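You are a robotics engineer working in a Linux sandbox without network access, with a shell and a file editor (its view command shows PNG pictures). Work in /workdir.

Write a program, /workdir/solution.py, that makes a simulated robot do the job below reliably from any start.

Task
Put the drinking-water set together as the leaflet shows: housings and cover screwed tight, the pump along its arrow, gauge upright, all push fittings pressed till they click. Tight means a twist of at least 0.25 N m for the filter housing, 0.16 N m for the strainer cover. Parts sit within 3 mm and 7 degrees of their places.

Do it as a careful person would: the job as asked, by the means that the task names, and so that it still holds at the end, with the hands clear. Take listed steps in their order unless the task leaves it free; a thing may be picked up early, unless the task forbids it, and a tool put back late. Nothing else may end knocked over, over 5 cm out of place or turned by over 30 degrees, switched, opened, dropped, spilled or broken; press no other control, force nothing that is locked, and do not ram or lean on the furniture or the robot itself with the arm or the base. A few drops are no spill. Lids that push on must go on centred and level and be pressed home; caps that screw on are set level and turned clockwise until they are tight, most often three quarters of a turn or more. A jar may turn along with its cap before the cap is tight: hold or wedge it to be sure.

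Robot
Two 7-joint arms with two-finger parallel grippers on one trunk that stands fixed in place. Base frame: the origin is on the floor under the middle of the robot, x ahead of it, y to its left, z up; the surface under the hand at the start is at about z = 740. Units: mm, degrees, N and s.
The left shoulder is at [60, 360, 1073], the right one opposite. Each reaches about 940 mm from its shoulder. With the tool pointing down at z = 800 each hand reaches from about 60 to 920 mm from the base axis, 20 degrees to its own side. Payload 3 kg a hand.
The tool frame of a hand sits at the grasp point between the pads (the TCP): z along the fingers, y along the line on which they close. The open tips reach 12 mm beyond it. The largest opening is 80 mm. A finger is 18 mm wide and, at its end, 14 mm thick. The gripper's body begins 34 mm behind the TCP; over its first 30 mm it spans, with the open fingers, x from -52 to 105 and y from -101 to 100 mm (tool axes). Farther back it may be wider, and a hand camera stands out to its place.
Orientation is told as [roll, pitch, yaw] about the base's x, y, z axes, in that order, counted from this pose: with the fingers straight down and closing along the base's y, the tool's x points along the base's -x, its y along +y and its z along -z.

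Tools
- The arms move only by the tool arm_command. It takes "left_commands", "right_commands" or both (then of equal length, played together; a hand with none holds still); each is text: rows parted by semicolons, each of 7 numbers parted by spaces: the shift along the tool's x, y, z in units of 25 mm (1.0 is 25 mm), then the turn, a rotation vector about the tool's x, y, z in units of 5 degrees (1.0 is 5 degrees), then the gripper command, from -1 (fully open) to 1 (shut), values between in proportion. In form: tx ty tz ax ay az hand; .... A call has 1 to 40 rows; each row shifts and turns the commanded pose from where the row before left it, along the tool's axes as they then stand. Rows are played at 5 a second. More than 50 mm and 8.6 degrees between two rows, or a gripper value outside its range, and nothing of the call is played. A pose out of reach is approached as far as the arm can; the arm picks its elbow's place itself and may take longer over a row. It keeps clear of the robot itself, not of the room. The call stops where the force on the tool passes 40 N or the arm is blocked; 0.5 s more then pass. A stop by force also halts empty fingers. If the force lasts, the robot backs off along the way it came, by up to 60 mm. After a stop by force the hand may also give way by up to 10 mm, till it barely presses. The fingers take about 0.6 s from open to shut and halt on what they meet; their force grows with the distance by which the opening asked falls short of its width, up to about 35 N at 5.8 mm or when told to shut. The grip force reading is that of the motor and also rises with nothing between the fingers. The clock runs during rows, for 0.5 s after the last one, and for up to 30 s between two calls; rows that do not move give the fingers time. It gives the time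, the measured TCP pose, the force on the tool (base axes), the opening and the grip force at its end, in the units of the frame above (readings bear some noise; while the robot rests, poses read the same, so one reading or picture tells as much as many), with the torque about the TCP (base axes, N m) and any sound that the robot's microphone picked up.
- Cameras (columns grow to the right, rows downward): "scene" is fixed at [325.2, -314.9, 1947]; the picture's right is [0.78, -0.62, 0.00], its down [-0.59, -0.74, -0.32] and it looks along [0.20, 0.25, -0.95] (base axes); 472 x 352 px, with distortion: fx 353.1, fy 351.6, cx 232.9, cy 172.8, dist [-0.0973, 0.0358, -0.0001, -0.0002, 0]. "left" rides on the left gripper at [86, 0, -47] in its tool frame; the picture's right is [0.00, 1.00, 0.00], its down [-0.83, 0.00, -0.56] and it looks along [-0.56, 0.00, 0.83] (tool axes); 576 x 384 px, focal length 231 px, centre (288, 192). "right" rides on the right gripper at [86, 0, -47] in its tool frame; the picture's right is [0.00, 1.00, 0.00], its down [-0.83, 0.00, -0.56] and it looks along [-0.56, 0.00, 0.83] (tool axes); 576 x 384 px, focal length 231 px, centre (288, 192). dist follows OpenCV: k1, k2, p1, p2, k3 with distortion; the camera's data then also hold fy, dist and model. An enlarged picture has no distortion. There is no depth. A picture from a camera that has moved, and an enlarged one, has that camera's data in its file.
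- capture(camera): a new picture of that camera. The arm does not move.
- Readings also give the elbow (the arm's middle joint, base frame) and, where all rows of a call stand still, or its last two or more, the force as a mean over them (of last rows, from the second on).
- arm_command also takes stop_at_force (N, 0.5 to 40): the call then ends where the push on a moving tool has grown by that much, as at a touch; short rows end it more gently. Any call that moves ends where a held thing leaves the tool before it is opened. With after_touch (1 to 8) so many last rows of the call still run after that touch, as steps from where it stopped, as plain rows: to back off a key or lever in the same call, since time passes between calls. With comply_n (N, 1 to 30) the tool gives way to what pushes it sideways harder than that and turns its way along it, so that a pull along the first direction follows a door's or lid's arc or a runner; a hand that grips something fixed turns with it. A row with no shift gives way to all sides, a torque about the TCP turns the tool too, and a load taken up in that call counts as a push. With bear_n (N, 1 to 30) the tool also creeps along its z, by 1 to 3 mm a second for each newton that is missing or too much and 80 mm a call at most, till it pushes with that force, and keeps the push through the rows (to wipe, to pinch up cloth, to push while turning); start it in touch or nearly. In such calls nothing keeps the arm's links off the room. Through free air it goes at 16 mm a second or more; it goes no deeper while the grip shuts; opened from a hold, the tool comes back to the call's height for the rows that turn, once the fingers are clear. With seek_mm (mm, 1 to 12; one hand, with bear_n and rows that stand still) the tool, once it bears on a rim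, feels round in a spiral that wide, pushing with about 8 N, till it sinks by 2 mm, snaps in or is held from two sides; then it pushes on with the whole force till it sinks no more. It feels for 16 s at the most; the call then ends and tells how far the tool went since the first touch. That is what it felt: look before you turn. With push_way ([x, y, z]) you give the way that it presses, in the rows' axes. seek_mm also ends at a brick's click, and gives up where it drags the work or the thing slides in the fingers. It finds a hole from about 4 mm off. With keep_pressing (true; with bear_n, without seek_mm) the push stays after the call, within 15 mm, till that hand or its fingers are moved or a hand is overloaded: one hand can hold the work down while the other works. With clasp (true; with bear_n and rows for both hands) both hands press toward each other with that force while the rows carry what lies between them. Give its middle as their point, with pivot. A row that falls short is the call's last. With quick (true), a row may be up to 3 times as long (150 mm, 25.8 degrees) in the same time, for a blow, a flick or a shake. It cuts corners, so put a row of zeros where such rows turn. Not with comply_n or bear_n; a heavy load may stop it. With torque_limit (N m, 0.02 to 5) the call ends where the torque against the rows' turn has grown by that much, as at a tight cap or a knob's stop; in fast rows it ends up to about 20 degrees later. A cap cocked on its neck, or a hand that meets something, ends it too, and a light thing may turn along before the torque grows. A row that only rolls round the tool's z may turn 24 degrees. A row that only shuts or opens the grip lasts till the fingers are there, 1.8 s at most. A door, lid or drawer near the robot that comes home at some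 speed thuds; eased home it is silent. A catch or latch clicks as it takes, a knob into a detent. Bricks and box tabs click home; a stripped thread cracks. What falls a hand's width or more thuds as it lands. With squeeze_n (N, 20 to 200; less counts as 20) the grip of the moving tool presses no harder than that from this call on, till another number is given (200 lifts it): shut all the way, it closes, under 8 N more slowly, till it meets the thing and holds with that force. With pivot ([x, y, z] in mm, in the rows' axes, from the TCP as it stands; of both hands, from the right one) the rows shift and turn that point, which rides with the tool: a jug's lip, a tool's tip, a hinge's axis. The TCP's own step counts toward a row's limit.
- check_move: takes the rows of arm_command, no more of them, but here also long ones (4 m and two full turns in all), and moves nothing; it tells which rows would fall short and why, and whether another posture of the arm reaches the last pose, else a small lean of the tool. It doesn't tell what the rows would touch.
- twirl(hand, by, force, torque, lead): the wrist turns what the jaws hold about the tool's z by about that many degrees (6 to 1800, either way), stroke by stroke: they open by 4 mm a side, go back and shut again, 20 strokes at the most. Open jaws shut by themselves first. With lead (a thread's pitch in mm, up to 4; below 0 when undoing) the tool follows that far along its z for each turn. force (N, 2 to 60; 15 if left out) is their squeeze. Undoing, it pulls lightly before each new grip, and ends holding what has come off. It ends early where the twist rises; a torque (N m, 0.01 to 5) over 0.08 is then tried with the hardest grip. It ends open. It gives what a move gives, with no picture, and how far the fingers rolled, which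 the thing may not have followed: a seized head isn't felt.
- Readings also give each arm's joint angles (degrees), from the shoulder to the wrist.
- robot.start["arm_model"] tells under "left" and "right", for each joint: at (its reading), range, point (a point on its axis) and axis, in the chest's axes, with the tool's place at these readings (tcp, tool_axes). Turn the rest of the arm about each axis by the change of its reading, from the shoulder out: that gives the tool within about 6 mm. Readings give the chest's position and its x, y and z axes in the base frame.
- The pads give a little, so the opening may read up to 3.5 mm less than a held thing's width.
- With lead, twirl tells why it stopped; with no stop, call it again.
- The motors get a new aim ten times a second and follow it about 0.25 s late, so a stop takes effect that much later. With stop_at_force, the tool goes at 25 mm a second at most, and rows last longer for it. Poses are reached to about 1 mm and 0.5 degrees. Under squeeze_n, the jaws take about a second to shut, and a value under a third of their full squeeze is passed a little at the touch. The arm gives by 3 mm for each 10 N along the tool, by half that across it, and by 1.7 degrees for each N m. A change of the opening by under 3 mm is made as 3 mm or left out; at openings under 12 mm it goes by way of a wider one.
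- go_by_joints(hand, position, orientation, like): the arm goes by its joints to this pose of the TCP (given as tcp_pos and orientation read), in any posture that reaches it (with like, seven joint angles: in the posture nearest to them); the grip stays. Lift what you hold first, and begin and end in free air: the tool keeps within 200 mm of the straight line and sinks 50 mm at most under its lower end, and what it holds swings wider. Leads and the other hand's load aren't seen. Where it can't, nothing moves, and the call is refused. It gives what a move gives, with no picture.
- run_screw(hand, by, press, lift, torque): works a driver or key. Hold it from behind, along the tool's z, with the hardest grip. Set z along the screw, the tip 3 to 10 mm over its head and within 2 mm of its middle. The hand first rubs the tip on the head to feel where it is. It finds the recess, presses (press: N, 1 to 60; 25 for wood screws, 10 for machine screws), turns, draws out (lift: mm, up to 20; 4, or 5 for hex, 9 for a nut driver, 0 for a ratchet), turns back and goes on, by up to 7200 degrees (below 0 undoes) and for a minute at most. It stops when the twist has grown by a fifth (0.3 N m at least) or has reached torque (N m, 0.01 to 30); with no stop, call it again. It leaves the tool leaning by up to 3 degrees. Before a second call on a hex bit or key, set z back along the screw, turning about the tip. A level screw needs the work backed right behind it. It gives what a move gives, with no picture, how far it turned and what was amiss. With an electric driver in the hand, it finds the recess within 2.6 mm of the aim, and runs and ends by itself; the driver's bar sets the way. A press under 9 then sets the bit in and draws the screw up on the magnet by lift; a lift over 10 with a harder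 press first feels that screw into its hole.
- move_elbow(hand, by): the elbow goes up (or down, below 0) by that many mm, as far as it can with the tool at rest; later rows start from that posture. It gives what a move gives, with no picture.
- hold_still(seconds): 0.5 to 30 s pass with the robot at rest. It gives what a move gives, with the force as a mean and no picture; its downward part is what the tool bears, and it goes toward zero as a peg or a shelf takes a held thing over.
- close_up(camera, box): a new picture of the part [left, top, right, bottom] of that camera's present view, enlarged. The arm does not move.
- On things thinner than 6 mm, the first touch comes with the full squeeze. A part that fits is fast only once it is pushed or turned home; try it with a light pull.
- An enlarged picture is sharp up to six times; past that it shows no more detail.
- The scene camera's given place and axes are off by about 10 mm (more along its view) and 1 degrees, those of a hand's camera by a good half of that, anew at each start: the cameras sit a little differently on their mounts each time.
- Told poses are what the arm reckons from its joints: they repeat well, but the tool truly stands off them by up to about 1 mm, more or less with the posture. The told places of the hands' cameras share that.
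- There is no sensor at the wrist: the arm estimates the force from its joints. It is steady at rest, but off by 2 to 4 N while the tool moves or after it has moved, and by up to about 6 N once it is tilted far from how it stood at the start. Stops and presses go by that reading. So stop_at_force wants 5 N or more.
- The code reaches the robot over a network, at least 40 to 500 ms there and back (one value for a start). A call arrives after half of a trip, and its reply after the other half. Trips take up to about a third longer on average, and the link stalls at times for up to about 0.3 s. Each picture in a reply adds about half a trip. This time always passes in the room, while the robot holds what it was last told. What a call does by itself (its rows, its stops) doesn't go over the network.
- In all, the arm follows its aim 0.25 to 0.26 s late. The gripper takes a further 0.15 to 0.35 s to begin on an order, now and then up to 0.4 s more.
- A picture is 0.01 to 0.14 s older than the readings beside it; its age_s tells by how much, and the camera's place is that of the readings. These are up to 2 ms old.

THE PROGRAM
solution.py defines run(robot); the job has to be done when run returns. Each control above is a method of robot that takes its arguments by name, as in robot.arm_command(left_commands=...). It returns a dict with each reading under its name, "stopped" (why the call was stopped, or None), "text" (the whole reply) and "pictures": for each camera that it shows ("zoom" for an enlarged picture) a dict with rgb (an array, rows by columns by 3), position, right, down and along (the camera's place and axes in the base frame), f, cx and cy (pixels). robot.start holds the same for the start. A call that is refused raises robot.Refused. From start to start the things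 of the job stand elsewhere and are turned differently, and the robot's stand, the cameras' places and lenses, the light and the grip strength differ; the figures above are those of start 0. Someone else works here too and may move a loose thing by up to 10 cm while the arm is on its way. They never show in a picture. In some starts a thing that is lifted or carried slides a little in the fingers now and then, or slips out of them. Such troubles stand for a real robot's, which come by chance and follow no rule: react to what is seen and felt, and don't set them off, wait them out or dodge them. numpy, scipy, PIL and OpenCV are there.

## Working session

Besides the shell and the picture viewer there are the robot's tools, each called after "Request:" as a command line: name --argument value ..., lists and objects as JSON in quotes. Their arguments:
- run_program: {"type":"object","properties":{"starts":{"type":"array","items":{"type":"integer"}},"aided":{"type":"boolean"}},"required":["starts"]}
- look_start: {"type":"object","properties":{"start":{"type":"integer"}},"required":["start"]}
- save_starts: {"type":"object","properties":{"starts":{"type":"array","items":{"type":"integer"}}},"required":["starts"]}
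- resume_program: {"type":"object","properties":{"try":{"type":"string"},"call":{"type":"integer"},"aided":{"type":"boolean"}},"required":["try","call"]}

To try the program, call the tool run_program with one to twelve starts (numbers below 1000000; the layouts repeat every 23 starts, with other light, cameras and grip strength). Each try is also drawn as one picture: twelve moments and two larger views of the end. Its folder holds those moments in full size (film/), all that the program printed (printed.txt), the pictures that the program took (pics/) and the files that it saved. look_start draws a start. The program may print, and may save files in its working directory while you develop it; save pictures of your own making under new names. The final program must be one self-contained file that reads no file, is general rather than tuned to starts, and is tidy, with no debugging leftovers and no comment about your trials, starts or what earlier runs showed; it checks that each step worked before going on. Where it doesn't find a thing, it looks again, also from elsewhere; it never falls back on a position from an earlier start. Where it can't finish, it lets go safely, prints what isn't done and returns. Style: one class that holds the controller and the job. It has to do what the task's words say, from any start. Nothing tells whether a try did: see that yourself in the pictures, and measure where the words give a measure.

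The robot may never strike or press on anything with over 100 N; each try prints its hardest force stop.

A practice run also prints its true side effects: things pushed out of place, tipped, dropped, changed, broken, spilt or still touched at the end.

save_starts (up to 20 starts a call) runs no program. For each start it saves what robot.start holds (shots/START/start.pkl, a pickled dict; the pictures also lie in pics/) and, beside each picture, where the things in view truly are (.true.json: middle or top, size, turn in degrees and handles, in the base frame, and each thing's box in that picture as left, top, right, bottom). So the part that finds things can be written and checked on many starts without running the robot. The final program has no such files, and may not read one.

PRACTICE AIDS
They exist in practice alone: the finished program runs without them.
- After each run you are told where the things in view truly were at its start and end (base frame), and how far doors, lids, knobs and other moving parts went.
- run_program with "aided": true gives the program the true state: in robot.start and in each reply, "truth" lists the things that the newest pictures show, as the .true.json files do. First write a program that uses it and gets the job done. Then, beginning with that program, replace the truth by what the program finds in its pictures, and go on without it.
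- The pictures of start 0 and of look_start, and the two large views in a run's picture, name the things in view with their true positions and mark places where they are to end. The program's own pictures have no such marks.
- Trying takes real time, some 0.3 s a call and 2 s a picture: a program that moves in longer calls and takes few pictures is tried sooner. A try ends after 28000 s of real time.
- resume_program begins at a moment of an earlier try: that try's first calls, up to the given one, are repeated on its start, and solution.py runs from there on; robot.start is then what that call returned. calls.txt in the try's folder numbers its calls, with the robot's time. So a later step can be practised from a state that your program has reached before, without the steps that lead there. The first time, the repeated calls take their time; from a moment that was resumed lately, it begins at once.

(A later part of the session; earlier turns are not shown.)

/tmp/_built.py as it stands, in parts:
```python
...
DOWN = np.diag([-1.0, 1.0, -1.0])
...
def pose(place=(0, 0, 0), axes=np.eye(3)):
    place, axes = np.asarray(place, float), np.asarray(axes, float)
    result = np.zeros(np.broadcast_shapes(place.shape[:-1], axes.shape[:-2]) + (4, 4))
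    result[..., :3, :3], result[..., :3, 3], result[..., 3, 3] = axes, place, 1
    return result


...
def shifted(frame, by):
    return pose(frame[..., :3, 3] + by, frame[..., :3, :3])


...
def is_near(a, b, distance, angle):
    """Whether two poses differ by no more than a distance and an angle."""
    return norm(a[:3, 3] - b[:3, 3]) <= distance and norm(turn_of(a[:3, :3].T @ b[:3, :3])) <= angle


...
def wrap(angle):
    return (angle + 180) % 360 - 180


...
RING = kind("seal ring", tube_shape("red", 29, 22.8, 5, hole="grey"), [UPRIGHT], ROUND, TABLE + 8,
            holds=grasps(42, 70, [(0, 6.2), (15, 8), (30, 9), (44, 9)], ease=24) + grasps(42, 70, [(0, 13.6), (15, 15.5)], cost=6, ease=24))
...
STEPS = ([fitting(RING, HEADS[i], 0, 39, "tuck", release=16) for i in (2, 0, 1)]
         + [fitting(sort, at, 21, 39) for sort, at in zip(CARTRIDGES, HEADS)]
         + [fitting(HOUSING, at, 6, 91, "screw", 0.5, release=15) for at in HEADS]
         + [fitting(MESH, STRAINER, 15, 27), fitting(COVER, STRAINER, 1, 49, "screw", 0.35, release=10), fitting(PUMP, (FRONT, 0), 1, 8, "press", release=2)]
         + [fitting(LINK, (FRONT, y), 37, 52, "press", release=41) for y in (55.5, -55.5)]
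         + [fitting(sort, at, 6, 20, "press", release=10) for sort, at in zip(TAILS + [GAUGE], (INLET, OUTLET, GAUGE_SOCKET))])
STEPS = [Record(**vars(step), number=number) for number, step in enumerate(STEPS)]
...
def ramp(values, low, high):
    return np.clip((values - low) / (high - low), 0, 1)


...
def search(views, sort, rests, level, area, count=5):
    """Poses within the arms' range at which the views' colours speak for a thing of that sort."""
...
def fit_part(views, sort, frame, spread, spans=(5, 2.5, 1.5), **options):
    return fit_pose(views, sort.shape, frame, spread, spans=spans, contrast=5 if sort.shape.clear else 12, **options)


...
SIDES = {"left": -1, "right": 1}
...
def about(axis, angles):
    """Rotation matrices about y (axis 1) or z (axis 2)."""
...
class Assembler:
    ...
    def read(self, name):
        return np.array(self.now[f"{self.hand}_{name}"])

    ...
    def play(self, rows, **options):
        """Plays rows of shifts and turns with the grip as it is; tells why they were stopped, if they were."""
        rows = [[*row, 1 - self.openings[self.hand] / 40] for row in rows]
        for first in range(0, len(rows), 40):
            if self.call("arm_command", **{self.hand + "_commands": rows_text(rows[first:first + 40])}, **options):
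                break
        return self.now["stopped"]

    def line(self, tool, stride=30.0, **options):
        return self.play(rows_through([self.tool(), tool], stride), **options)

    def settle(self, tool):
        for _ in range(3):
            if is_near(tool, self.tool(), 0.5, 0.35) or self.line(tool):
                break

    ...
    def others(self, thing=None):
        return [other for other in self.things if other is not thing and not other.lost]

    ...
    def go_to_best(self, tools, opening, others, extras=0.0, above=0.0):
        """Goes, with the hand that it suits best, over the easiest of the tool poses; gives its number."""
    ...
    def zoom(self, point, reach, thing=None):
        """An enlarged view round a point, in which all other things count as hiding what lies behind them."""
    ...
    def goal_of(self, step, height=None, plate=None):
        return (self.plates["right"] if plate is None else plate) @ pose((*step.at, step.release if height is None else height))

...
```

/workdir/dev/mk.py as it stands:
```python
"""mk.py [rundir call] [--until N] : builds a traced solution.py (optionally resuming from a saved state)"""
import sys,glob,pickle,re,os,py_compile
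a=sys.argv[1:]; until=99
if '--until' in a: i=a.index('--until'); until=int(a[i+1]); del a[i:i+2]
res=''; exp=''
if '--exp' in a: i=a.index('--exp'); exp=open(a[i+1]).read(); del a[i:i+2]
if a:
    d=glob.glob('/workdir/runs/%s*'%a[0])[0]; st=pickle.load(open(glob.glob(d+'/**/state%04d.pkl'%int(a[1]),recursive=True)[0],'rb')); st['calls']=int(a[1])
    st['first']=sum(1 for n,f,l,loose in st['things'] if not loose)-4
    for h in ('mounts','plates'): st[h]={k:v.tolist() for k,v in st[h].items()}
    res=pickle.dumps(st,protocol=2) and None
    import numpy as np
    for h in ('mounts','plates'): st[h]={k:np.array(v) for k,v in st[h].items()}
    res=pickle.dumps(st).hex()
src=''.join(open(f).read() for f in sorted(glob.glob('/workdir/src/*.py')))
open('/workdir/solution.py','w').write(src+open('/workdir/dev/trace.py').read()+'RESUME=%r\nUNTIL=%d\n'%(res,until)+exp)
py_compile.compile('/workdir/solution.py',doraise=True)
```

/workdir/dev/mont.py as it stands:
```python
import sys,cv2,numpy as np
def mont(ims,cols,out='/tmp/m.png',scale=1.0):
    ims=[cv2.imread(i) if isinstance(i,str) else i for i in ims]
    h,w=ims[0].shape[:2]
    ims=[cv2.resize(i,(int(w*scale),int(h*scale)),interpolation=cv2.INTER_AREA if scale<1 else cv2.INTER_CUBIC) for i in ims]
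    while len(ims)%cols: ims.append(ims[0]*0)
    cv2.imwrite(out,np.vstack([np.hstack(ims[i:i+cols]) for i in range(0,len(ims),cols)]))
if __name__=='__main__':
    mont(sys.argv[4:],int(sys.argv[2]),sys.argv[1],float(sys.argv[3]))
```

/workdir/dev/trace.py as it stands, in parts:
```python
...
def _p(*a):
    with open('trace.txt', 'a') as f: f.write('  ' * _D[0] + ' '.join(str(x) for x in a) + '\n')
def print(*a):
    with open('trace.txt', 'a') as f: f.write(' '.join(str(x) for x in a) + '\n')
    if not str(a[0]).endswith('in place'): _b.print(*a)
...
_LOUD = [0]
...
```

```bash
cd /workdir; grep -n "" runs/049_start26/trace.txt | sed -n '48,97p;205,345p;578,590p' | grep -v "match " | cut -c1-215
```

```text
48:  < take True [ 781.7 -229.   749.3] ax[88. 48.  1.] yaw29 w 16.5
49:  fit pic17  score 0.64 n198 [-0.  -0.1 -0.2 -0.  -0.4 -0. ]
50:  fit pic17  score 0.63 n198 [-0.3 -0.1 -0.1 -0.  -0.6 -0. ]
51:    . arm_command {'stop_at_force': 7} c=49 t=110.0 tcp [ 482.8 -108.1  753.6] F [-0.7 -1.4  0.5] w 16.5 heard None rolled None STOP the force on the tool changed by as much as was 
52:  < lower True off [0.3 0.5 0.2] F [-0.7 -1.4  0.5]
53:< bring False
54:> bring t=113 c=52 strainer mesh right 30h>30h mode 26 cost 6.8 last False from [833.1 -19.2 740. ] ax[ -0.  -0. 100.] yaw-15 to [ 520. -180.  740.] ax[  0.  -0. 100.] yaw-165
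55:    fit pic18  score 0.60 n108 [-1.   0.2  0.1  0.   0.1  0. ]
56:    . arm_command {'squeeze_n': 20} c=66 t=131.5 tcp [832.2 -18.9 769.1] F [ 0.8 -0.8  0.4] w 22.4 heard None rolled None STOP None
57:  < take True [832.  -19.  740.1] ax[  0.  -0. 100.] yaw-15 w 22.4
58:  fit pic19  score 0.56 n80 [-0.7 -0.   0.1  0.  -0.2  0. ]
59:  fit pic19  score 0.56 n77 [-0.6 -0.1  0.1 -0.1 -0.4 -0. ]
60:    . arm_command {'stop_at_force': 7} c=75 t=145.4 tcp [ 519.3 -179.2  769.2] F [-1.  -0.7  0.2] w 22.4 heard None rolled None STOP the force on the tool changed by as much as was 
61:  < lower True off [-0.1  0.9 -0.2] F [-1.  -0.7  0.2]
62:< bring False
63:> mount t=149 c=78 0 seal ring
64:  > bring t=149 c=78 seal ring right 30h>30h mode 18 cost 2.9 last True from [503.2 276.7 748.1] ax[  0.  -0. 100.] yaw-21 to [ 712.5 -238.   779.4] ax[  0.  -0. 100.] yaw-90
65:      fit pic20  score 0.89 n192 [ 0.1  0.2 -0.8  0.   0.   0. ]
66:      . arm_command {'squeeze_n': 200} c=88 t=163.1 tcp [503.5 276.8 756.7] F [-0.3 -1.2  2.5] w 36.3 heard None rolled None STOP None
67:    < take True [503.3 276.9 747.3] ax[  0.  -0. 100.] yaw-21 w 36.3
68:    fit pic21  score 0.70 n178 [ 0.2 -0.1  1.1 -0.  -0.9  0. ]
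69:    fit pic21  score 0.71 n179 [-0.2 -0.1  1.6 -0.  -2.   0.1]
70:    fit pic21 plate score 0.74 n98 [-0.6 -0.   0.6  0.   0.   0. ]
71:    < lower True off [ 0.1  0.4 -2.6] F [-1.5 -1.5 -0.1]
72:  < bring True
73:    > tuck t=180 c=100 
74:      fit pic22  score 0.25 n159 [-1.8  0.5 -0.3 -0.2 -0.   0. ]
75:      . arm_command {'stop_at_force': 9} c=109 t=190.1 tcp [ 712.3 -237.6  795.9] F [-0.3 -0.3  0. ] w 46.7 heard None rolled None STOP the force on the tool changed by as much as was 
76:      fit pic23  score 0.20 n132 [-0.4  3.1  2.3 -0.6  0.1  0. ]
77:      . arm_command {'stop_at_force': 9} c=118 t=199.9 tcp [ 712.5 -237.5  801.7] F [-1.1  0.2 -1.6] w 46.7 heard None rolled None STOP the force on the tool changed by as much as was 
78:      fit pic24  score 0.27 n147 [ 1.8 -0.2 -0.  -0.   0.9 -0. ]
79:      . arm_command {'stop_at_force': 9} c=127 t=211.0 tcp [ 712.4 -239.   800.6] F [-1.1  0.5 -1.7] w 46.7 heard None rolled None STOP the force on the tool changed by as much as was 
80:      fit pic25  score 0.34 n139 [-0.3  2.1 -0.1 -0.5 -0.1  0. ]
81:      . arm_command {'stop_at_force': 9} c=136 t=222.1 tcp [ 713.1 -237.9  794.8] F [-1.9  0.   0.1] w 46.7 heard None rolled None STOP the force on the tool changed by as much as was 
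82:      fit pic26  score 0.13 n148 [ 0.1  0.   0.6 -0.2  0.   0. ]
83:      . arm_command {'stop_at_force': 9} c=145 t=231.8 tcp [ 712.3 -237.3  794.3] F [-1.9  0.3  0.7] w 46.7 heard None rolled None STOP the force on the tool changed by as much as was 
84:      fit pic27  score 0.24 n128 [-0.   3.8  1.8 -0.7  0.5  0. ]
85:    < tuck False
86:    > seek t=233 c=147 seal ring
87:looking for the seal ring
88:      > look_round t=233 c=147 [ 711.9 -238.   740. ]
95:    < seek True [ 711.9 -238.   763.9] ax[  0.  -0. 100.] yaw-90
96:  < fasten False [ 0.5 -0.   1.5]
97:< mount False
205:      fit pic62  score 0.36 n597 [-4.2  3.   0.4 -0.   0.1  0.3]
206:      fit pic62  score 0.38 n596 [-3.7  2.9  1.2  0.1  0.4  0.1]
207:      fit pic62  score 0.30 n597 [1.1 2.  1.  0.1 0.4 0.2]
208:      fit pic62  score 0.38 n596 [0.2 2.2 1.2 0.1 0.4 0.1]
209:      . arm_command {'squeeze_n': 200} c=377 t=614.6 tcp [ 726.1 -426.4  768.8] F [-1.1 -1.6 -1.2] w 54.7 heard None rolled None STOP None
210:    < take True [ 674.9 -416.4  769.4] ax[ 98. -19.  -0.] yaw174 w 54.7
211:    fit pic63  score 0.43 n415 [ 0.7 -0.3 -0.2 -0.  -0.2 -0.1]
212:    fit pic63  score 0.34 n421 [-1.2 -0.3 -0.3 -0.  -0.6  0.2]
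213:    fit pic63  score 0.31 n412 [ 0.5 -0.7  0.6 -0.   0.5  0. ]
214:    fit pic63  score 0.32 n452 [ 0.  -0.8  0.7 -0.   0.8  0.3]
215:    fit pic63  score 0.30 n446 [ 2.4 -0.7  0.5  0.   0.3  0.2]
216:    fit pic63  score 0.38 n450 [-1.2 -0.3 -0.2 -0.1 -0.2 -0.1]
217:    fit pic63  score 0.43 n420 [ 0.7 -0.2 -0.2 -0.  -0.2 -0.2]
218:      . arm_command {'stop_at_force': 7} c=386 t=628.2 tcp [389.6  50.8 768.6] F [-0.6 -1.5  1.7] w 54.5 heard None rolled None STOP the force on the tool changed by as much as was 
219:    < lower True off [0.  0.6 1.7] F [-0.6 -1.5  1.7]
220:  < bring False
221:  > bring t=633 c=390 filter housing right 48h>42l mode 29 cost 1.9 last True from [416.2   4.5 767.5] ax[-50.  87.   0.] yaw120 to [ 712.6 -150.   778.4] ax[  0.  -0. 100.] yaw120
222:      fit pic64  score 0.21 n597 [-1.6  1.   0.  -0.1 -0.1 -0.6]
223:      fit pic64  score 0.22 n595 [-3.1  3.8 -0.7 -0.  -0.  -0.5]
224:      fit pic64  score 0.21 n597 [-0.3 -2.4  0.3 -0.1 -0.1  0.4]
225:      fit pic64  score 0.36 n597 [-4.9 -3.5  0.6 -0.1 -0.1  0.2]
226:      fit pic64  score 0.20 n597 [-0.4 -4.1  0.2  0.   0.  -3.6]
227:      fit pic64  score 0.22 n597 [-1.   0.4 -1.2  0.2  0.1 -0.1]
228:    < take False [358.7  91.9 768. ] ax[ 50. -86.   0.] yaw-60 w 77.5
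229:  < bring False
230:  > bring t=644 c=395 filter housing right 35l>55h mode 32 cost 4.5 last True from [358.7  91.9 768. ] ax[ 50. -86.   0.] yaw-60 to [ 712.6 -150.   778.4] ax[  0.  -0. 100.] yaw120
231:      fit pic65  score 0.43 n570 [ 1.  -1.9  0.3 -0.2 -0.1 -0.1]
232:      fit pic65  score 0.33 n559 [ 0.3 -0.6 -0.2 -0.3 -0.1 -0. ]
233:      fit pic65  score 0.43 n570 [-1.   1.6  0.3 -0.2 -0.1 -0.1]
234:      fit pic65  score 0.46 n571 [-0.1 -0.1  0.4 -0.1 -0.1 -0. ]
235:      fit pic65  score 0.46 n571 [-2.1  3.4  0.4 -0.1 -0.1 -0. ]
236:      fit pic65  score 0.46 n571 [ 1.9 -3.6  0.4 -0.1 -0.1 -0. ]
237:      . arm_command {'squeeze_n': 200} c=405 t=662.4 tcp [401.5  17.6 768.4] F [-3.  -1.1  2.6] w 55.7 heard None rolled None STOP None
238:    < take True [359.7  90.1 768.1] ax[ 50. -87.   1.] yaw-62 w 55.7
239:    fit pic66  score 0.54 n318 [ 0.8  0.2  0.6  0.  -0.8  0. ]
240:    fit pic66  score 0.44 n342 [-1.   0.2  2.   0.2 -1.   0.2]
241:    fit pic66  score 0.42 n325 [-0.8  0.2  2.5 -0.  -1.3 -0. ]
242:    fit pic66 plate score 0.68 n459 [-0.2 -0.7 -0.5 -0.  -0.   0. ]
243:      . arm_command {'stop_at_force': 8} c=414 t=676.3 tcp [ 713.3 -151.6  941.7] F [-1.6  0.4 -1. ] w 55.7 heard None rolled None STOP the force on the tool changed by as much as was 
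244:      . arm_command {'stop_at_force': 7} c=415 t=677.6 tcp [ 713.4 -151.8  941.7] F [-1.8 -0.2 -1.3] w 55.7 heard None rolled None STOP the force on the tool changed by as much as was 
245:      . arm_command {'stop_at_force': 7} c=416 t=678.9 tcp [ 713.4 -152.1  941.7] F [-3.  -0.8 -1.4] w 55.7 heard None rolled None STOP the force on the tool changed by as much as was 
246:    < lower False off [ 0.7 -0.6 80.4] F [-3.  -0.8 -1.4]
247:    fit pic67  score 0.52 n318 [-0.2 -0.3 -0.2  0.1 -0.3  0.1]
248:    fit pic67  score 0.44 n342 [-2.  -0.3  0.9  0.1 -1.   0.2]
249:    fit pic67  score 0.52 n319 [-0.2 -0.3 -0.2  0.1 -0.3  0.1]
250:    fit pic67 plate score 0.67 n448 [-0.3 -1.2 -0.6 -0.  -0.   0. ]
251:      . arm_command {'stop_at_force': 8} c=424 t=685.9 tcp [ 713.3 -151.4  941.7] F [-1.1 -1.6 -1.1] w 55.7 heard None rolled None STOP the force on the tool changed by as much as was 
252:      . arm_command {'stop_at_force': 7} c=425 t=687.2 tcp [ 713.5 -151.5  941.7] F [-0.8 -2.2 -0.5] w 55.7 heard None rolled None STOP the force on the tool changed by as much as was 
253:      . arm_command {'bear_n': 8, 'seek_mm': 4, 'push_way': [-0.8290375725550418, -0.0039038712159021327, 0.559179276334141]} c=426 t=704.4 tcp [ 713.2 -151.9  941.6] F [-2.2 -0.2  5.2] w 55.7 heard None rolled 
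254:      . arm_command {'stop_at_force': 7} c=427 t=705.6 tcp [ 713.2 -152.1  941.4] F [-2.5 -1.3 -1.7] w 55.7 heard None rolled None STOP the force on the tool changed by as much as was 
255:    < lower False off [ 0.5 -0.5 80.2] F [-2.5 -1.3 -1.7]
256:    fit pic68  score 0.51 n321 [ 0.2  0.   0.3  0.1 -0.9  0.2]
257:    fit pic68  score 0.49 n342 [-1.5 -0.1  1.7  0.2 -0.8  0.3]
258:    fit pic68  score 0.51 n321 [ 0.2  0.   0.3  0.2 -0.9  0.2]
259:    fit pic68 plate score 0.67 n451 [-0.2 -0.7 -0.6 -0.  -0.   0. ]
260:      . arm_command {'stop_at_force': 8} c=436 t=713.2 tcp [ 712.7 -150.9  941.5] F [-2.2 -0.8 -1.4] w 55.7 heard None rolled None STOP the force on the tool changed by as much as was 
261:      . arm_command {'stop_at_force': 7} c=437 t=714.5 tcp [ 713.2 -150.8  941.5] F [-1.8 -0.8 -0.9] w 55.7 heard None rolled None STOP the force on the tool changed by as much as was 
262:      . arm_command {'bear_n': 8, 'seek_mm': 4, 'push_way': [-0.8405666034956844, -0.004727235926792861, 0.5416875836939792]} c=438 t=731.7 tcp [ 712.7 -151.1  941.4] F [ 0.7 -0.3  6.1] w 55.7 heard None rolled 
263:      . arm_command {'stop_at_force': 7} c=439 t=733.0 tcp [ 712.5 -151.1  941.4] F [-0.1 -0.8 -1.3] w 55.7 heard None rolled None STOP the force on the tool changed by as much as was 
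264:    < lower False off [-0.5  0.3 80.1] F [-0.1 -0.8 -1.3]
265:    > replan_held t=734 c=440 grip off [-0.8 -0.  -0.5] [-0.2  2.  -0.3]
266:    < replan_held False
267:    fit pic69  score 0.44 n323 [ 0.2 -0.   0.3 -0.  -0.9 -0. ]
268:    fit pic69  score 0.40 n344 [-1.5 -0.   1.5  0.1 -1.4  0.1]
269:    fit pic69  score 0.44 n323 [ 0.2 -0.   0.3 -0.  -0.9 -0. ]
270:      . arm_command {'stop_at_force': 7} c=448 t=746.8 tcp [390.2 -39.8 827.1] F [-3.   0.1 -3.1] w 55.7 heard None rolled None STOP the force on the tool changed by as much as was 
271:      . arm_command {'bear_n': 8, 'seek_mm': 4, 'push_way': [-0.849892692986864, -0.0018394189933108255, 0.526952585101642]} c=449 t=763.8 tcp [390.8 -40.4 827.2] F [-3.3 -0.6  2.7] w 55.7 heard None rolled None
272:      . arm_command {'stop_at_force': 7} c=450 t=765.0 tcp [391.2 -40.6 827.3] F [-3.6 -2.1 -2.3] w 55.7 heard None rolled None STOP the force on the tool changed by as much as was 
273:    < lower False off [ 0.  -0.6  3.8] F [-3.6 -2.1 -2.3]
274:  < bring False
275:  > bring t=770 c=454 filter housing right 0>0 mode 25 cost 0.3 last True from [390. -40. 740.] ax[ -0.  -0. 100.] yaw180 to [ 712.6 -150.   778.4] ax[  0.  -0. 100.] yaw60
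276:      fit pic70  score 0.44 n597 [-1.3  0.3  0.1  0.2  0.1  3.2]
277:      fit pic70  score 0.48 n597 [-1.3 -0.1 -0.9  0.2  0.1  1.7]
278:      . arm_command {'squeeze_n': 200} c=467 t=790.4 tcp [388.7 -39.6 828.3] F [-2.   0.  -1.1] w 55.3 heard None rolled None STOP None
279:    < take True [388.7 -39.5 740.1] ax[  0.  -0. 100.] yaw-177 w 55.3
280:    fit pic71  score 0.46 n537 [-0.1 -0.1 -0.5  0.1  0.3  0. ]
281:    fit pic71  score 0.49 n537 [-0.3 -0.1  0.3  0.3  0.7  0.1]
282:    fit pic71  score 0.43 n516 [-0.7  0.  -1.7  0.4  1.2 -0.1]
283:    fit pic71 plate score 0.63 n521 [-0.3  0.8 -0.7 -0.  -0.   0.1]
284:      . arm_command {'stop_at_force': 8} c=474 t=799.6 tcp [ 712.4 -148.6  942.4] F [-1.7 -1.2 -0.2] w 55.3 heard None rolled None STOP the force on the tool changed by as much as was 
285:      . arm_command {'stop_at_force': 7} c=475 t=801.0 tcp [ 712.4 -148.6  942.4] F [-1.5 -1.4  0.9] w 55.3 heard None rolled None STOP the force on the tool changed by as much as was 
286:      . arm_command {'stop_at_force': 7} c=476 t=802.3 tcp [ 712.4 -148.5  942.4] F [-1.4 -1.  -0.4] w 55.3 heard None rolled None STOP the force on the tool changed by as much as was 
287:    < lower False off [ 0.   0.5 76.9] F [-1.4 -1.  -0.4]
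288:    fit pic72  score 0.47 n533 [ 0.3  0.   0.1 -0.1 -0.1  0. ]
289:    fit pic72  score 0.48 n530 [ 2.1 -0.  -0.6  0.2 -0.5  0. ]
290:    fit pic72  score 0.44 n519 [-1.5  0.4 -0.1 -0.   1.4  0. ]
291:    fit pic72 plate score 0.63 n521 [-0.5  0.5 -0.7 -0.  -0.   0.1]
292:      . arm_command {'stop_at_force': 8} c=485 t=810.1 tcp [ 712.2 -148.5  942.3] F [ 0.1 -0.6  0. ] w 55.3 heard None rolled None STOP the force on the tool changed by as much as was 
293:      . arm_command {'stop_at_force': 7} c=486 t=811.5 tcp [ 712.3 -148.5  942.3] F [ 0.  -0.9  1. ] w 55.3 heard None rolled None STOP the force on the tool changed by as much as was 
294:      . arm_command {'bear_n': 8, 'seek_mm': 4, 'push_way': [0.005235963831419579, 0.0017453044413689102, 0.9999847691815924]} c=487 t=828.7 tcp [ 713.3 -148.3  941.7] F [-2.5 -1.4  5.8] w 54.9 heard None rolled
295:      . arm_command {'stop_at_force': 7} c=488 t=830.0 tcp [ 713.2 -148.5  941.7] F [-0.9 -1.3  1.3] w 54.9 heard None rolled None STOP the force on the tool changed by as much as was 
296:    < lower False off [ 0.8  0.5 76.2] F [-0.9 -1.3  1.3]
297:    fit pic73  score 0.48 n508 [-0.3 -0.  -0.6  0.  -0.5  0. ]
298:    fit pic73  score 0.49 n520 [-0.4 -0.1  0.1  0.  -0.  -0.1]
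299:    fit pic73  score 0.43 n514 [-2.3  0.3 -0.6  0.1  1.  -0.1]
300:    fit pic73 plate score 0.64 n519 [-0.5  0.7 -0.9 -0.  -0.   0.1]
301:      . arm_command {'stop_at_force': 8} c=495 t=836.2 tcp [ 712.4 -148.   941.7] F [-1.9 -0.6 -1.2] w 54.9 heard None rolled None STOP the force on the tool changed by as much as was 
302:      . arm_command {'stop_at_force': 7} c=496 t=837.6 tcp [ 712.3 -148.2  941.6] F [-2.2 -0.2 -0.4] w 54.9 heard None rolled None STOP the force on the tool changed by as much as was 
303:      . arm_command {'bear_n': 8, 'seek_mm': 4, 'push_way': [-0.003490651415223732, 0.0017453177327606353, 0.999992384580357]} c=497 t=854.8 tcp [ 712.4 -148.1  941.2] F [ 0.3 -2.5  5.8] w 54.7 heard None rolled
304:      . arm_command {'stop_at_force': 7} c=498 t=856.2 tcp [ 712.3 -148.5  941.2] F [-1.4 -1.   0.5] w 54.7 heard None rolled None STOP the force on the tool changed by as much as was 
305:    < lower False off [ 0.1  0.5 76.4] F [-1.4 -1.   0.5]
306:    > replan_held t=857 c=499 grip off [ 0.2  0.1 -0.8] [ 0.1  0.3 -0. ]
307:    < replan_held False
308:    fit pic74  score 0.47 n511 [ 0.3  0.1 -1.2  0.1 -0.1  0. ]
309:    fit pic74  score 0.53 n525 [ 0.3  0.1 -0.5  0.1  0.3 -0.1]
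310:    fit pic74  score 0.47 n509 [ 0.6  0.1 -1.9 -0.  -1.2 -0. ]
311:    > replan_held t=866 c=503 grip off [  0.3  -0.1 -69. ] [179.9   0.    0.5]
312:the filter housing sits badly in the fingers
313:  fit pic75  score 0.52 n524 [ 0.   0.   0.1 -0.  -0.  -0. ]
314:  fit pic75  score 0.46 n512 [ 0.1 -0.  -0.4  0.  -0.  -0. ]
315:  fit pic75  score 0.52 n524 [ 0.   0.   0.1 -0.  -0.  -0. ]
316:  > set_down t=870 c=505 
317:      . arm_command {'stop_at_force': 7} c=512 t=879.8 tcp [564.5  85.3 827.1] F [-1.7 -3.   0.5] w 54.7 heard None rolled None STOP the force on the tool changed by as much as was 
318:    < lower True off [1.1 0.2 0.1] F [-1.7 -3.   0.5]
319:  > seek t=885 c=516 filter housing
320:looking for the filter housing
321:    > look_round t=885 c=516 [564.5  84.9 740. ]
323:    > look_round t=892 c=521 [565.2  84.4 846. ]
325:  < seek False [565.3  84.4 846.2] ax[  -0.    0. -100.] yaw-173
326:  > bring t=902 c=525 filter housing right 42l>48h mode 48 cost 11.1 last False from [565.3  84.4 846.2] ax[  -0.    0. -100.] yaw-173 to [416.2 -85.5 767.5] ax[-50.  87.   0.] yaw119
327:      fit pic80  score 0.55 n464 [ 0.5 -0.9 -0.6  0.2  0.2 -0.1]
328:      fit pic80  score 0.49 n495 [-0.9  0.   0.3 -0.4 -0.5 -0.1]
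329:      . arm_command {'squeeze_n': 200} c=537 t=928.0 tcp [570.   79.  825.8] F [-3.1 -0.7 -0.7] w 55.5 heard None rolled None STOP None
330:    < take True [565.9  83.3 845.6] ax[  -0.    0. -100.] yaw-173 w 55.5
331:    fit pic81  score 0.48 n523 [ 0.1 -0.   1.  -0.1  0.1  0.1]
332:    fit pic81  score 0.42 n524 [ 2.8  0.1  1.9  0.1  0.6 -0.1]
333:    fit pic81  score 0.49 n524 [-2.3  0.3 -2.   0.1 -0.1 -0.1]
334:    fit pic81  score 0.41 n492 [-0.9  0.3 -1.1  0.1 -0.5 -0.1]
335:    fit pic81  score 0.35 n526 [-1.2  0.5 -1.2  0.3 -0.1 -0.3]
336:    fit pic81  score 0.43 n475 [ 1.3  0.2  0.1  0.  -0.9 -0. ]
337:    fit pic81  score 0.48 n523 [ 0.1 -0.1  1.  -0.1  0.1  0. ]
338:      . arm_command {'stop_at_force': 7} c=545 t=943.8 tcp [406.3 -69.  774.5] F [-2.1  0.1  0.8] w 55.5 heard None rolled None STOP the force on the tool changed by as much as was 
339:    < lower True off [-0.3  0.3  0.6] F [-2.1  0.1  0.8]
340:  < bring False
341:  > bring t=949 c=549 filter housing right 48h>42l mode 29 cost 1.9 last True from [416.2 -85.5 767.5] ax[-50.  87.   0.] yaw119 to [ 712.6 -150.   778.4] ax[  0.  -0. 100.] yaw120
342:      fit pic82  score 0.46 n595 [ 0.8  1.1  1.4  0.1  0.  -0.1]
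343:      fit pic82  score 0.46 n595 [-1.2  4.5  1.4  0.1  0.  -0.1]
344:      fit pic82  score 0.46 n595 [ 2.8 -2.4  1.4  0.1  0.  -0.1]
345:      fit pic82  score 0.37 n597 [ 1.9 -0.8  1.4 -0.1 -0.1 -0.1]
578:< mount True
579:green hose tail: in place
580:> mount t=1836 c=1051 16 gauge
581:  > bring t=1836 c=1051 gauge right 0>0 mode 143 cost 0.8 last True from [ 672.6 -511.6  741.1] ax[  0.  -0. 100.] yaw-17 to [ 625.4 -289.8  773.4] ax[  0.  -0. 100.] yaw-0
582:      fit pic119  score 0.69 n326 [ 0.5  0.2  0.1 -0.  -0.   0.3]
583:      fit pic119  score 0.76 n325 [ 0.  -0.   0.  -0.  -0.  -1.7]
584:    < take False [ 673.1 -511.5  741.2] ax[  0.   0. 100.] yaw-43 w 58.0
585:  < bring False
586:  > bring t=1843 c=1056 gauge right 0>0 mode 145 cost 0.2 last True from [ 673.1 -511.5  741.2] ax[  0.   0. 100.] yaw-43 to [ 625.4 -289.8  773.4] ax[  0.  -0. 100.] yaw-0
587:      fit pic120  score 0.76 n325 [-0.1 -0.   0.3  0.  -0.  -0.3]
588:      fit pic120  score 0.76 n326 [-0.  -0.   0.   0.   0.  -1.8]
589:      . arm_command {'squeeze_n': 200} c=1064 t=1852.4 tcp [ 672.8 -511.4  774.3] F [-1.2 -2.1 -0.2] w 36.9 heard None rolled None STOP None
590:    < take True [ 673.  -511.5  741.5] ax[  0.   0. 100.] yaw-42 w 36.9
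```

```bash
cd /workdir; grep -n "" runs/049_start35/trace.txt | sed -n '296,334p' | cut -c1-235; grep -n "" runs/049_start27/trace.txt | sed -n '228,240p;424,432p' | cut -c1-235
```

```text
296:      fit pic61  score 0.52 n362 [ 2.8 -1.7  0.7  0.1  0.2  0.2]
297:      fit pic61  score 0.52 n362 [-3.3  3.5  0.7  0.1  0.2  0.2]
298:      fit pic61  score 0.31 n352 [-1.2  1.7  0.   0.1  0.1  0.5]
299:      fit pic61  score 0.33 n352 [-3.4  3.5  0.3  0.1  0.1  0.3]
300:      fit pic61  score 0.36 n352 [ 1.  -0.1  0.3  0.2  0.3  0.3]
301:      . arm_command {'squeeze_n': 200} c=517 t=897.6 tcp [518.3 -70.7 760.5] F [-0.6  2.3 -0.2] w 39.0 heard None rolled None STOP None
302:    < take True [487.4 -45.3 760.8] ax[ 77. -64.  -0.] yaw142 w 39.0
303:    fit pic62  score 0.68 n337 [ 0.1  0.4  0.4  0.1  0.1 -0.1]
304:    fit pic62  score 0.47 n323 [-1.3  0.2  2.7 -0.   0.9  0. ]
305:    fit pic62  score 0.68 n337 [ 0.1  0.4  0.4 -0.   0.1 -0.2]
306:    fit pic62 plate score 0.58 n155 [ 1.4  1.   0.5 -0.   0.  -0. ]
307:      . arm_command {'stop_at_force': 7} c=525 t=912.9 tcp [624.9  87.8 813.7] F [-5.2  2.5  1. ] w 39.0 heard None rolled None STOP the force on the tool changed by as much as was 
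308:    < lower True off [-1.3 -0.4 -0.8] F [-5.2  2.5  1. ]
309:  < bring True
310:    > screw t=918 c=529 
311:      fit pic63 plate score 0.52 n673 [-0.3  0.7 -0.1 -0.   0.   0. ]
312:      . twirl {'by': 60.0, 'force': 30, 'torque': 0.35, 'lead': 3.0} c=540 t=938.3 tcp [624.9  87.6 819.7] F [0.8 2.1 1. ] w 60.8 heard None rolled 60.0 STOP None
313:      . twirl {'by': 60.0, 'force': 30, 'torque': 0.35, 'lead': 3.0} c=546 t=950.9 tcp [625.   87.2 819.1] F [ 1.8  2.  -0.3] w 60.0 heard None rolled 60.0 STOP None
314:      . twirl {'by': 60.0, 'force': 30, 'torque': 0.35, 'lead': 3.0} c=552 t=963.3 tcp [624.9  87.3 818.6] F [ 0.   2.3 -0.3] w 60.2 heard None rolled 60.0 STOP None
315:      . twirl {'by': 60.0, 'force': 30, 'torque': 0.35, 'lead': 3.0} c=558 t=975.9 tcp [624.8  88.2 816.9] F [1.1 1.6 1. ] w 60.8 heard None rolled 60.0 STOP None
316:      . twirl {'by': 60.0, 'force': 30, 'torque': 0.35, 'lead': 3.0} c=564 t=988.2 tcp [624.1  86.8 816.6] F [ 1.7  3.5 -0.1] w 60.2 heard None rolled 60.0 STOP None
317:      . twirl {'by': 60.0, 'force': 30, 'torque': 0.35, 'lead': 3.0} c=567 t=998.0 tcp [624.7  87.8 816.8] F [-0.9  2.5  1.8] w 61.0 heard None rolled 60.0 STOP None
318:      . twirl {'by': 60.0, 'force': 30, 'torque': 0.35, 'lead': 3.0} c=572 t=1009.4 tcp [625.1  87.  816.4] F [1.6 3.5 2.4] w 60.2 heard None rolled 60.0 STOP None
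319:      . twirl {'by': 60.0, 'force': 30, 'torque': 0.35, 'lead': 3.0} c=578 t=1021.7 tcp [624.8  87.2 815.1] F [2.  2.1 0.6] w 60.2 heard None rolled 60.0 STOP None
320:      . twirl {'by': 60.0, 'force': 30, 'torque': 0.35, 'lead': 3.0} c=584 t=1034.1 tcp [624.8  87.5 815.1] F [ 2.1  3.  -0.4] w 60.6 heard None rolled 60.0 STOP None
321:      . twirl {'by': 60.0, 'force': 30, 'torque': 0.35, 'lead': 3.0} c=588 t=1044.7 tcp [625.   87.5 814.9] F [ 1.9  1.  -0.1] w 60.4 heard None rolled 60.0 STOP None
322:      . twirl {'by': 60.0, 'force': 30, 'torque': 0.35, 'lead': 3.0} c=594 t=1057.0 tcp [624.7  87.8 813.6] F [ 1.4 -0.6 -0.3] w 60.2 heard None rolled 60.0 STOP None
323:      . twirl {'by': 60.0, 'force': 30, 'torque': 0.35, 'lead': 3.0} c=600 t=1069.6 tcp [624.9  87.2 813.8] F [1.1 1.3 2.2] w 60.2 heard None rolled 60.0 STOP None
324:      . twirl {'by': 60.0, 'force': 30, 'torque': 0.35, 'lead': 3.0} c=606 t=1082.1 tcp [633.5  89.  813.1] F [25.7 -0.4 -6.7] w 56.8 heard None rolled 60.0 STOP None
325:    < screw False
326:    > seek t=1088 c=609 strainer cover
327:looking for the strainer cover
328:      > look_round t=1088 c=609 [626.6  88.2 740. ]
329:      match strainer cover None
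330:      match strainer cover 0.39 0.19 False [628.5  94.7 740. ] ax[ -0.   0. 100.] yaw-168
331:      match strainer cover 0.11 0.33 False [625.4  87.5 796.4] ax[   0.   -0. -100.] yaw-4
332:    < seek True [626.6  88.2 774.2] ax[  0.   0. 100.] yaw-90
333:  < fasten False [ 0.9  1.3 10.4]
334:< mount False
228:  < bring True
229:    > screw t=708 c=367 
230:      fit pic44 plate score 0.61 n738 [-0.2  0.5  0.2 -0.  -0.1 -0. ]
231:      . twirl {'by': 200.0, 'force': 30, 'torque': 0.5, 'lead': 3.0} c=378 t=733.4 tcp [ 711. -138.  865.] F [ 0.4 -1.1 -0.6] w 71.0 heard None rolled 200.0 STOP None
232:      . twirl {'by': 200.0, 'force': 30, 'torque': 0.5, 'lead': 3.0} c=384 t=749.4 tcp [ 712.  -137.5  863.4] F [ 0.2  0.  -0.1] w 70.3 heard None rolled 200.0 STOP None
233:      . twirl {'by': 200.0, 'force': 30, 'torque': 0.5, 'lead': 3.0} c=390 t=765.4 tcp [ 711.7 -138.2  861.2] F [ 0.7  0.4 -1.4] w 69.8 heard None rolled 200.0 STOP None
234:      . twirl {'by': 200.0, 'force': 30, 'torque': 0.5, 'lead': 3.0} c=396 t=781.5 tcp [ 712.1 -138.3  860. ] F [ 0.9  0.7 -1.2] w 70.6 heard None rolled 200.0 STOP None
235:      . twirl {'by': 200.0, 'force': 30, 'torque': 0.5, 'lead': 3.0} c=401 t=796.6 tcp [ 711.8 -138.2  858.5] F [ 1.9  0.  -2. ] w 71.0 heard None rolled 200.0 STOP None
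236:      . twirl {'by': 200.0, 'force': 30, 'torque': 0.5, 'lead': 3.0} c=407 t=814.6 tcp [ 711.7 -137.9  858.4] F [-1.4 -1.2 -2.1] w 55.7 heard None rolled 85.0 STOP the force on the tool passed its limit at 40 N (
237:      . twirl {'by': 200.0, 'force': 30, 'torque': 0.5, 'lead': 3.0} c=412 t=835.0 tcp [ 711.7 -137.8  857.7] F [ 0.9  0.  -0.6] w 70.6 heard None rolled 7.0 STOP the twist at the wrist rose to the torque asked 
238:    < screw True
239:  < fasten True [ 0.4 -0.4  9.5]
240:< mount True
424:< mount True
425:green hose tail: in place
426:> mount t=1572 c=797 16 gauge
427:  > bring t=1572 c=797 gauge right 0>0 mode 147 cost 0.6 last True from [ 548.3 -557.3  740.9] ax[  0.  -0. 100.] yaw157 to [ 624.9 -190.2  773.8] ax[  0.   0. 100.] yaw-0
428:      fit pic78  score 0.76 n326 [-0.3  0.8  0.4  0.1 -0.  -0.5]
429:      fit pic78  score 0.83 n325 [ 0.   0.   0.   0.  -0.  -3.2]
430:    < take False [ 548.  -556.4  741.3] ax[ -0.  -0. 100.] yaw129 w 58.3
431:  < bring False
432:  > bring t=1578 c=802 gauge right 18h>18h mode 170 cost 0.9 last True from [ 548.  -556.4  741.3] ax[ -0.  -0. 100.] yaw129 to [ 624.9 -190.2  773.8] ax[  0.   0. 100.] yaw-0
```

```bash
cd /workdir; python3 dev/mont.py /tmp/m.png 3 1 runs/049_start26/f02[2-7]_*.jpg; ls runs/049_start35/state*; cat > /tmp/exp1.py <<'E'
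def experiment(s):
    for h in SIDES: print(h, s.now[h+'_tcp_pos'], s.now[h+'_orientation'], s.now[h+'_joint angles'], s.now[h+'_elbow'], s.now[h+'_force'])
    print(s.now['text'][:900])
    s.hand='left' if abs(s.now['left_tcp_pos'][0]-625)<20 else 'right'
    s.openings[s.hand]=60.
    s.play(np.tile([0, 0, 0, 0, 0, -60 / 50], (10, 1)))
    print(s.now['text'][:900])
E
python3 dev/mk.py 049_start35 $(ls runs/049_start35/state05*.pkl | head -1 | grep -o '[0-9]\{4\}\.pkl' | cut -c1-4) --exp /tmp/exp1.py; sed -n 595,611p runs/049_start35/calls.txt
```

```text
runs/049_start35/state0032.pkl
runs/049_start35/state0065.pkl
runs/049_start35/state0108.pkl
runs/049_start35/state0133.pkl
runs/049_start35/state0155.pkl
runs/049_start35/state0203.pkl
runs/049_start35/state0251.pkl
runs/049_start35/state0314.pkl
runs/049_start35/state0381.pkl
runs/049_start35/state0478.pkl
runs/049_start35/state0504.pkl
runs/049_start35/state0645.pkl
runs/049_start35/state0681.pkl
runs/049_start35/state0720.pkl
runs/049_start35/state0753.pkl
runs/049_start35/state0818.pkl
runs/049_start35/state0855.pkl
595 1060.5 s arm_command
596 1061.3 s arm_command
597 1062.1 s arm_command
598 1062.9 s arm_command
599 1069.6 s twirl
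600 1072.2 s arm_command
601 1073.0 s arm_command
602 1074.0 s arm_command
603 1074.8 s arm_command
604 1075.6 s arm_command
605 1082.1 s twirl
606 1084.7 s arm_command
607 1086.1 s arm_command
608 1087.5 s arm_command
609 1088.5 s arm_command
610 1090.0 s arm_command
611 1092.2 s go_by_joints
```

View /tmp/m.png

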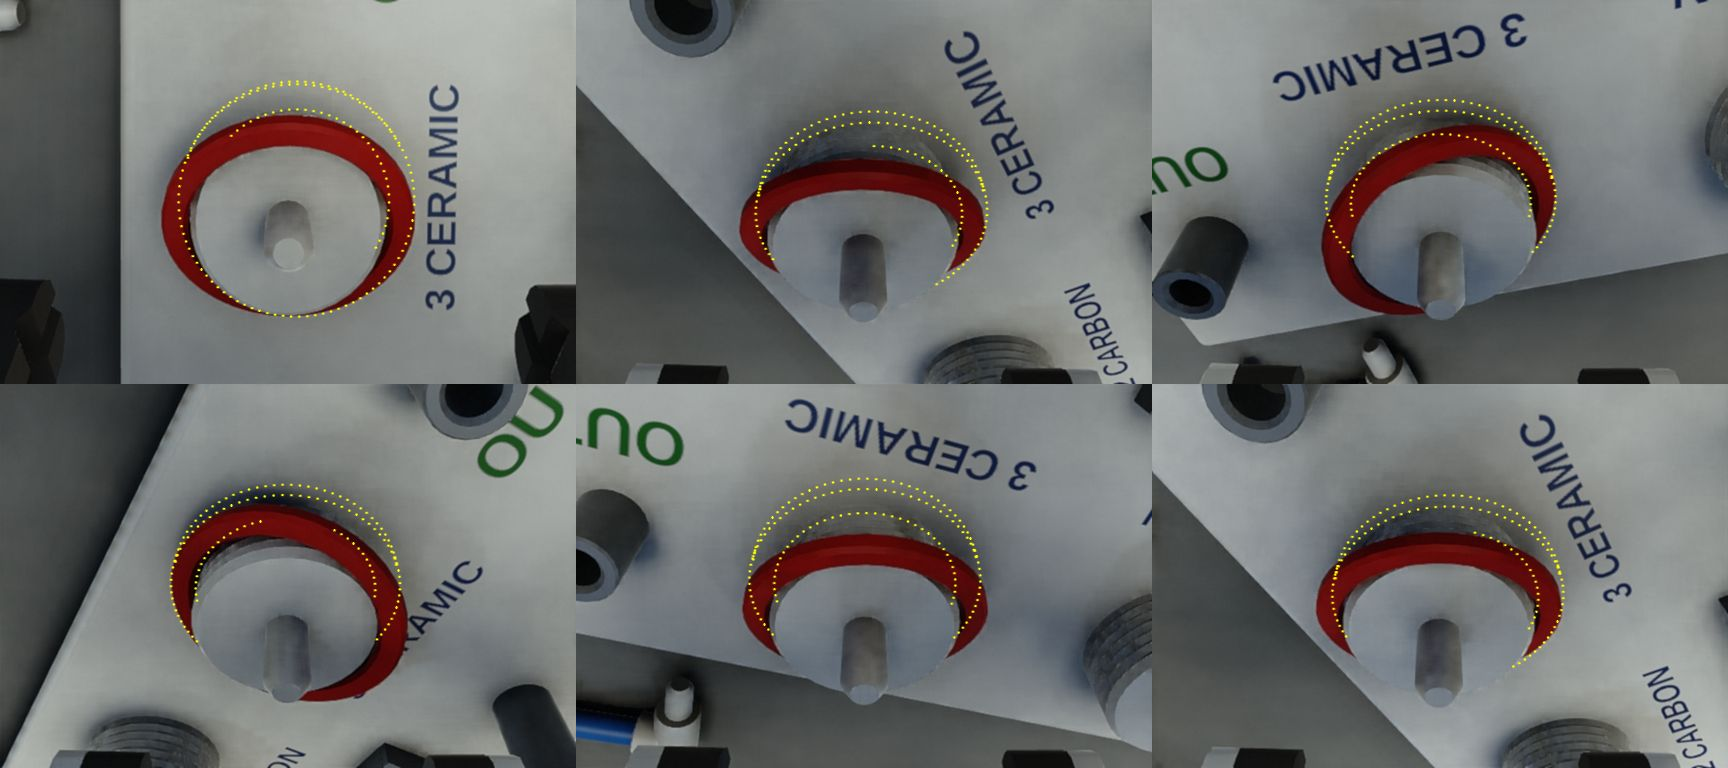

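Request:
resume_program --try "049_start35" --call 606

```text
start 35: the program ran to its end; ended at 1085 s after 1 calls; force stops 1, the hardest at 54 N; side effects: none; picture: runs/050_start35/film.png
truly, at the start (base frame, mm): seal ring middle [638.0, 411.0, 750.0], turned -99.0 degrees; white cartridge middle [595.0, 205.0, 775.0], turned -51.0 degrees; seal ring middle [727.0, 397.0, 750.0], turned -99.0 degrees; black cartridge middle [469.0, 139.0, 775.0], turned 102.0 degrees; seal ring middle [816.0, 383.0, 750.0], turned -99.0 degrees; orange cartridge middle [454.0, 13.0, 775.0], turned -32.0 degrees; strainer mesh middle [656.0, 301.0, 757.0], turned 11.0 degrees; filter housing middle [827.0, -300.0, 792.0], turned -85.0 degrees; filter housing middle [817.0, -200.0, 768.0], turned 43.0 degrees; filter housing middle [816.0, 48.0, 768.0], turned 98.0 degrees; strainer cover middle [509.0, -63.0, 760.0], turned 140.0 degrees; water pump middle [800.0, -468.0, 765.0], turned 175.0 degrees; link pipe middle [461.0, -162.0, 748.0], turned 19.0 degrees; blue hose tail middle [659.0, -440.0, 749.0], turned -172.0 degrees; link pipe middle [709.0, -351.0, 748.0], turned 166.0 degrees; green hose tail middle [703.0, -284.0, 749.0], turned -79.0 degrees
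truly, at the end (base frame, mm): seal ring middle [713.0, -138.0, 766.0], turned 87.0 degrees; white cartridge middle [712.0, 37.0, 819.0], turned -52.0 degrees; seal ring middle [712.0, 39.0, 766.0], turned 159.0 degrees; black cartridge middle [713.0, -50.0, 819.0], turned 38.0 degrees; seal ring middle [712.0, -50.0, 766.0], turned -158.0 degrees; orange cartridge middle [712.0, -137.0, 819.0], turned -75.0 degrees; strainer mesh middle [624.0, 87.0, 795.0], turned -3.0 degrees; filter housing middle [712.0, 38.0, 821.0], turned -58.0 degrees; filter housing middle [712.0, -50.0, 822.0], turned -46.0 degrees; filter housing middle [712.0, -138.0, 821.0], turned -71.0 degrees; water pump middle [800.0, -468.0, 765.0], turned 175.0 degrees; link pipe middle [461.0, -162.0, 748.0], turned 19.0 degrees; blue hose tail middle [659.0, -440.0, 749.0], turned -172.0 degrees; link pipe middle [709.0, -351.0, 748.0], turned 166.0 degrees; green hose tail middle [703.0, -284.0, 749.0], turned -79.0 degrees; pressure gauge middle [444.0, -478.0, 760.0], turned -31.0 degrees
left [621.9, 78.3, 815.1] [0.0, -1.0, -20.3] [21.3, 34.8, 5.4, 109.9, -5.5, 34.5, 9.9] [287.9, 262.9, 1285.0] [-2.7, -13.1, -0.6]
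right [379.8, -520.3, 1080.0] [0.1, 0.0, 0.2] [-25.0, -34.6, -1.4, 150.5, -0.9, 64.3, -26.0] [-41.9, -314.9, 1380.1] [0.5, 0.5, 0.2]
time: 1081.6
left_tcp_pos: [621.9, 78.3, 815.1]
left_orientation: [0.0, -1.0, -20.3]
left_force: [-2.7, -13.1, -0.6]
left_ft_torque: [-0.31, 0.06, -0.15]
left_grip_width: 58.1
left_finger_force: 0.1
left_joint angles: [21.3, 34.8, 5.4, 109.9, -5.5, 34.5, 9.9]
left_elbow: [287.9, 262.9, 1285.0]
right_tcp_pos: [379.8, -520.3, 1080.0]
right_orientation: [0.1, 0.0, 0.2]
right_force: [0.5, 0.5, 0.2]
right_ft_torque: [-0.08, 0.11, 0.09]
right_grip_width: 69.9
right_finger_force: 0.0
right_joint angles: [-25.0, -34.6, -1.4, 150.5, -0.9, 64.3, -26.0]
right_elbow: [-41.9, -314.9, 1380.1]
left joints allow a turn about the tool's z of: [250.0, -140.0]
chest position: [-0.2, -0.3, 1072.8]
chest axes: [[1.0, 0.0, 0.0001], [0.0, 1.0, 0.0004], [-0.0001, -0.0004, 1.0]]
time: 1084.5
left_tcp_pos: [610.8, 81.0, 813.9]
left_orientation: [-0.3, 0.4, -2.9]
left_force: [-2.7, 5.1, 4.0]
left_ft_torque: [-0.4, 0.15, -0.1]
left_grip_width: 59.3
left_finger_force: 0.0
left_joint angles: [24.3, 33.8, 2.5, 111.6, -1.6, 34.9, 24.8]
left_elbow: [280.9, 256.0, 1290.0]
right_tcp_pos: [379.8, -520.1, 1080.1]
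right_orientation: [0.1, 0.0, 0.2]
right_force: [-0.5, 0.3, 0.4]
right_ft_torque: [-0.09, -0.01, 0.07]
right_grip_width: 69.9
right_finger_force: 0.1
right_joint angles: [-25.0, -34.6, -1.5, 150.4, -0.9, 64.3, -26.0]
right_elbow: [-41.9, -314.9, 1380.1]
left joints allow a turn about the tool's z of: [270.0, -130.0]
chest position: [-0.2, -0.0, 1072.8]
chest axes: [[1.0, 0.0, 0.0002], [0.0, 1.0, 0.0001], [-0.0002, -0.0001, 1.0]]
stops so far: 1, the hardest at 54 N
stopped in row 6 (left hand): the force on the tool passed its limit at 54 N (the readings are from a
cpu 2 calls 505
```

```bash
cd /workdir
python3 - <<'E'
import glob,re
for f in sorted(glob.glob('runs/04[169]_*/trace.txt')):
    L=open(f).read().split('\n'); out=[]
    for i,l in enumerate(L):
        if '> bring' in l and 'seal ring' in l and 'last True' in l: d=re.search(r'(\S+>\S+) mode',l).group(1)
        if '> tuck' in l:
            j=i
            while '< tuck' not in L[j]: j+=1
            out.append('%s:%d%s'%(d,sum('fit pic' in x for x in L[i:j])-1,'' if 'True' in L[j] else '!'))
    print(f.split('/')[1],out)
E
cat > /tmp/exp1.py <<'E'
def tuck(self, thing, step):
        seat, yaws = thing.frame, np.arange(0, 360, 15)
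        tools, extras = self.goal_of(step, step.seat) @ pose(17.5 * Z, about(2, yaws) @ DOWN), np.zeros(len(yaws))
        for attempt in range(6):
            if attempt:
                number = self.go_to_best(tools, 47.0, self.others(thing), extras, above=35)
                extras += 3 * ramp(np.abs(wrap(2 * (yaws - yaws[number]))), 150, 0)
                tool = pose(seat[:3, 3] + 17.5 * Z, tools[number, :3, :3])
                _p('yaw',yaws[number])
                self.settle(shifted(tool, 22 * Z))
                if self.line(shifted(tool, -2 * Z), 2, stop_at_force=9) and self.tool()[2, 3] > tool[2, 3] + 3:
                    self.play(np.zeros((2, 6)), bear_n=8, seek_mm=3)
                    _p(self.now['stopped'])
                self.line(shifted(tool, 50 * Z), 15)
            _LOUD[0]=1
            fit = fit_part([self.zoom(seat[:3, 3], 50, thing)], RING, seat, (1.5, 1.5, 1.5, 1, 1, 0.1))
            if fit.score > 0.38 and is_near(seat, fit.frame, 3, 4):
                return True
        return False
def experiment(s):
    s.hand='right'; s.openings['right']=47.
    th=min([t for t in s.things if t.sort is RING and t.loose],key=lambda t:t.frame[0,3]); st=STEPS[0]
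    th.frame=s.goal_of(st,0.5)
    print(tuck(s,th,st))
E
python3 dev/mk.py 049_start26 78 --exp /tmp/exp1.py
```

```text
041_start10 ['15h>15h:0', '15h>15h:0', '44h>44h:0']
041_start3 ['15h>15h:0', '15h>15h:0']
041_start4 ['0>0:0', '0>0:0', '15h>15h:0']
041_start6 ['0>0:0', '15h>15h:0', '30h>30h:0']
046_start14 ['15h>15h:1', '0>0:0', '15h>15h:0']
046_start15 ['15h>15h:0', '0>0:0', '0>0:0']
046_start19 ['0>0:0', '30h>30h:0']
046_start3 ['30h>30h:4', '0>0:0', '15h>15h:0']
046_start8 ['0>0:0', '15h>15h:0', '0>0:0']
049_start26 ['30h>30h:5!', '0>0:0', '30h>30h:0']
049_start27 ['15h>15h:0', '0>0:0', '0>0:0']
049_start28 ['0>0:0', '0>0:0', '15h>15h:0']
049_start32 ['15h>15h:1', '0>0:0', '15h>15h:0']
049_start35 ['15h>15h:1', '15h>15h:3', '0>0:0']
049_start42 ['0>0:0', '15h>15h:0', '0>0:0']
```

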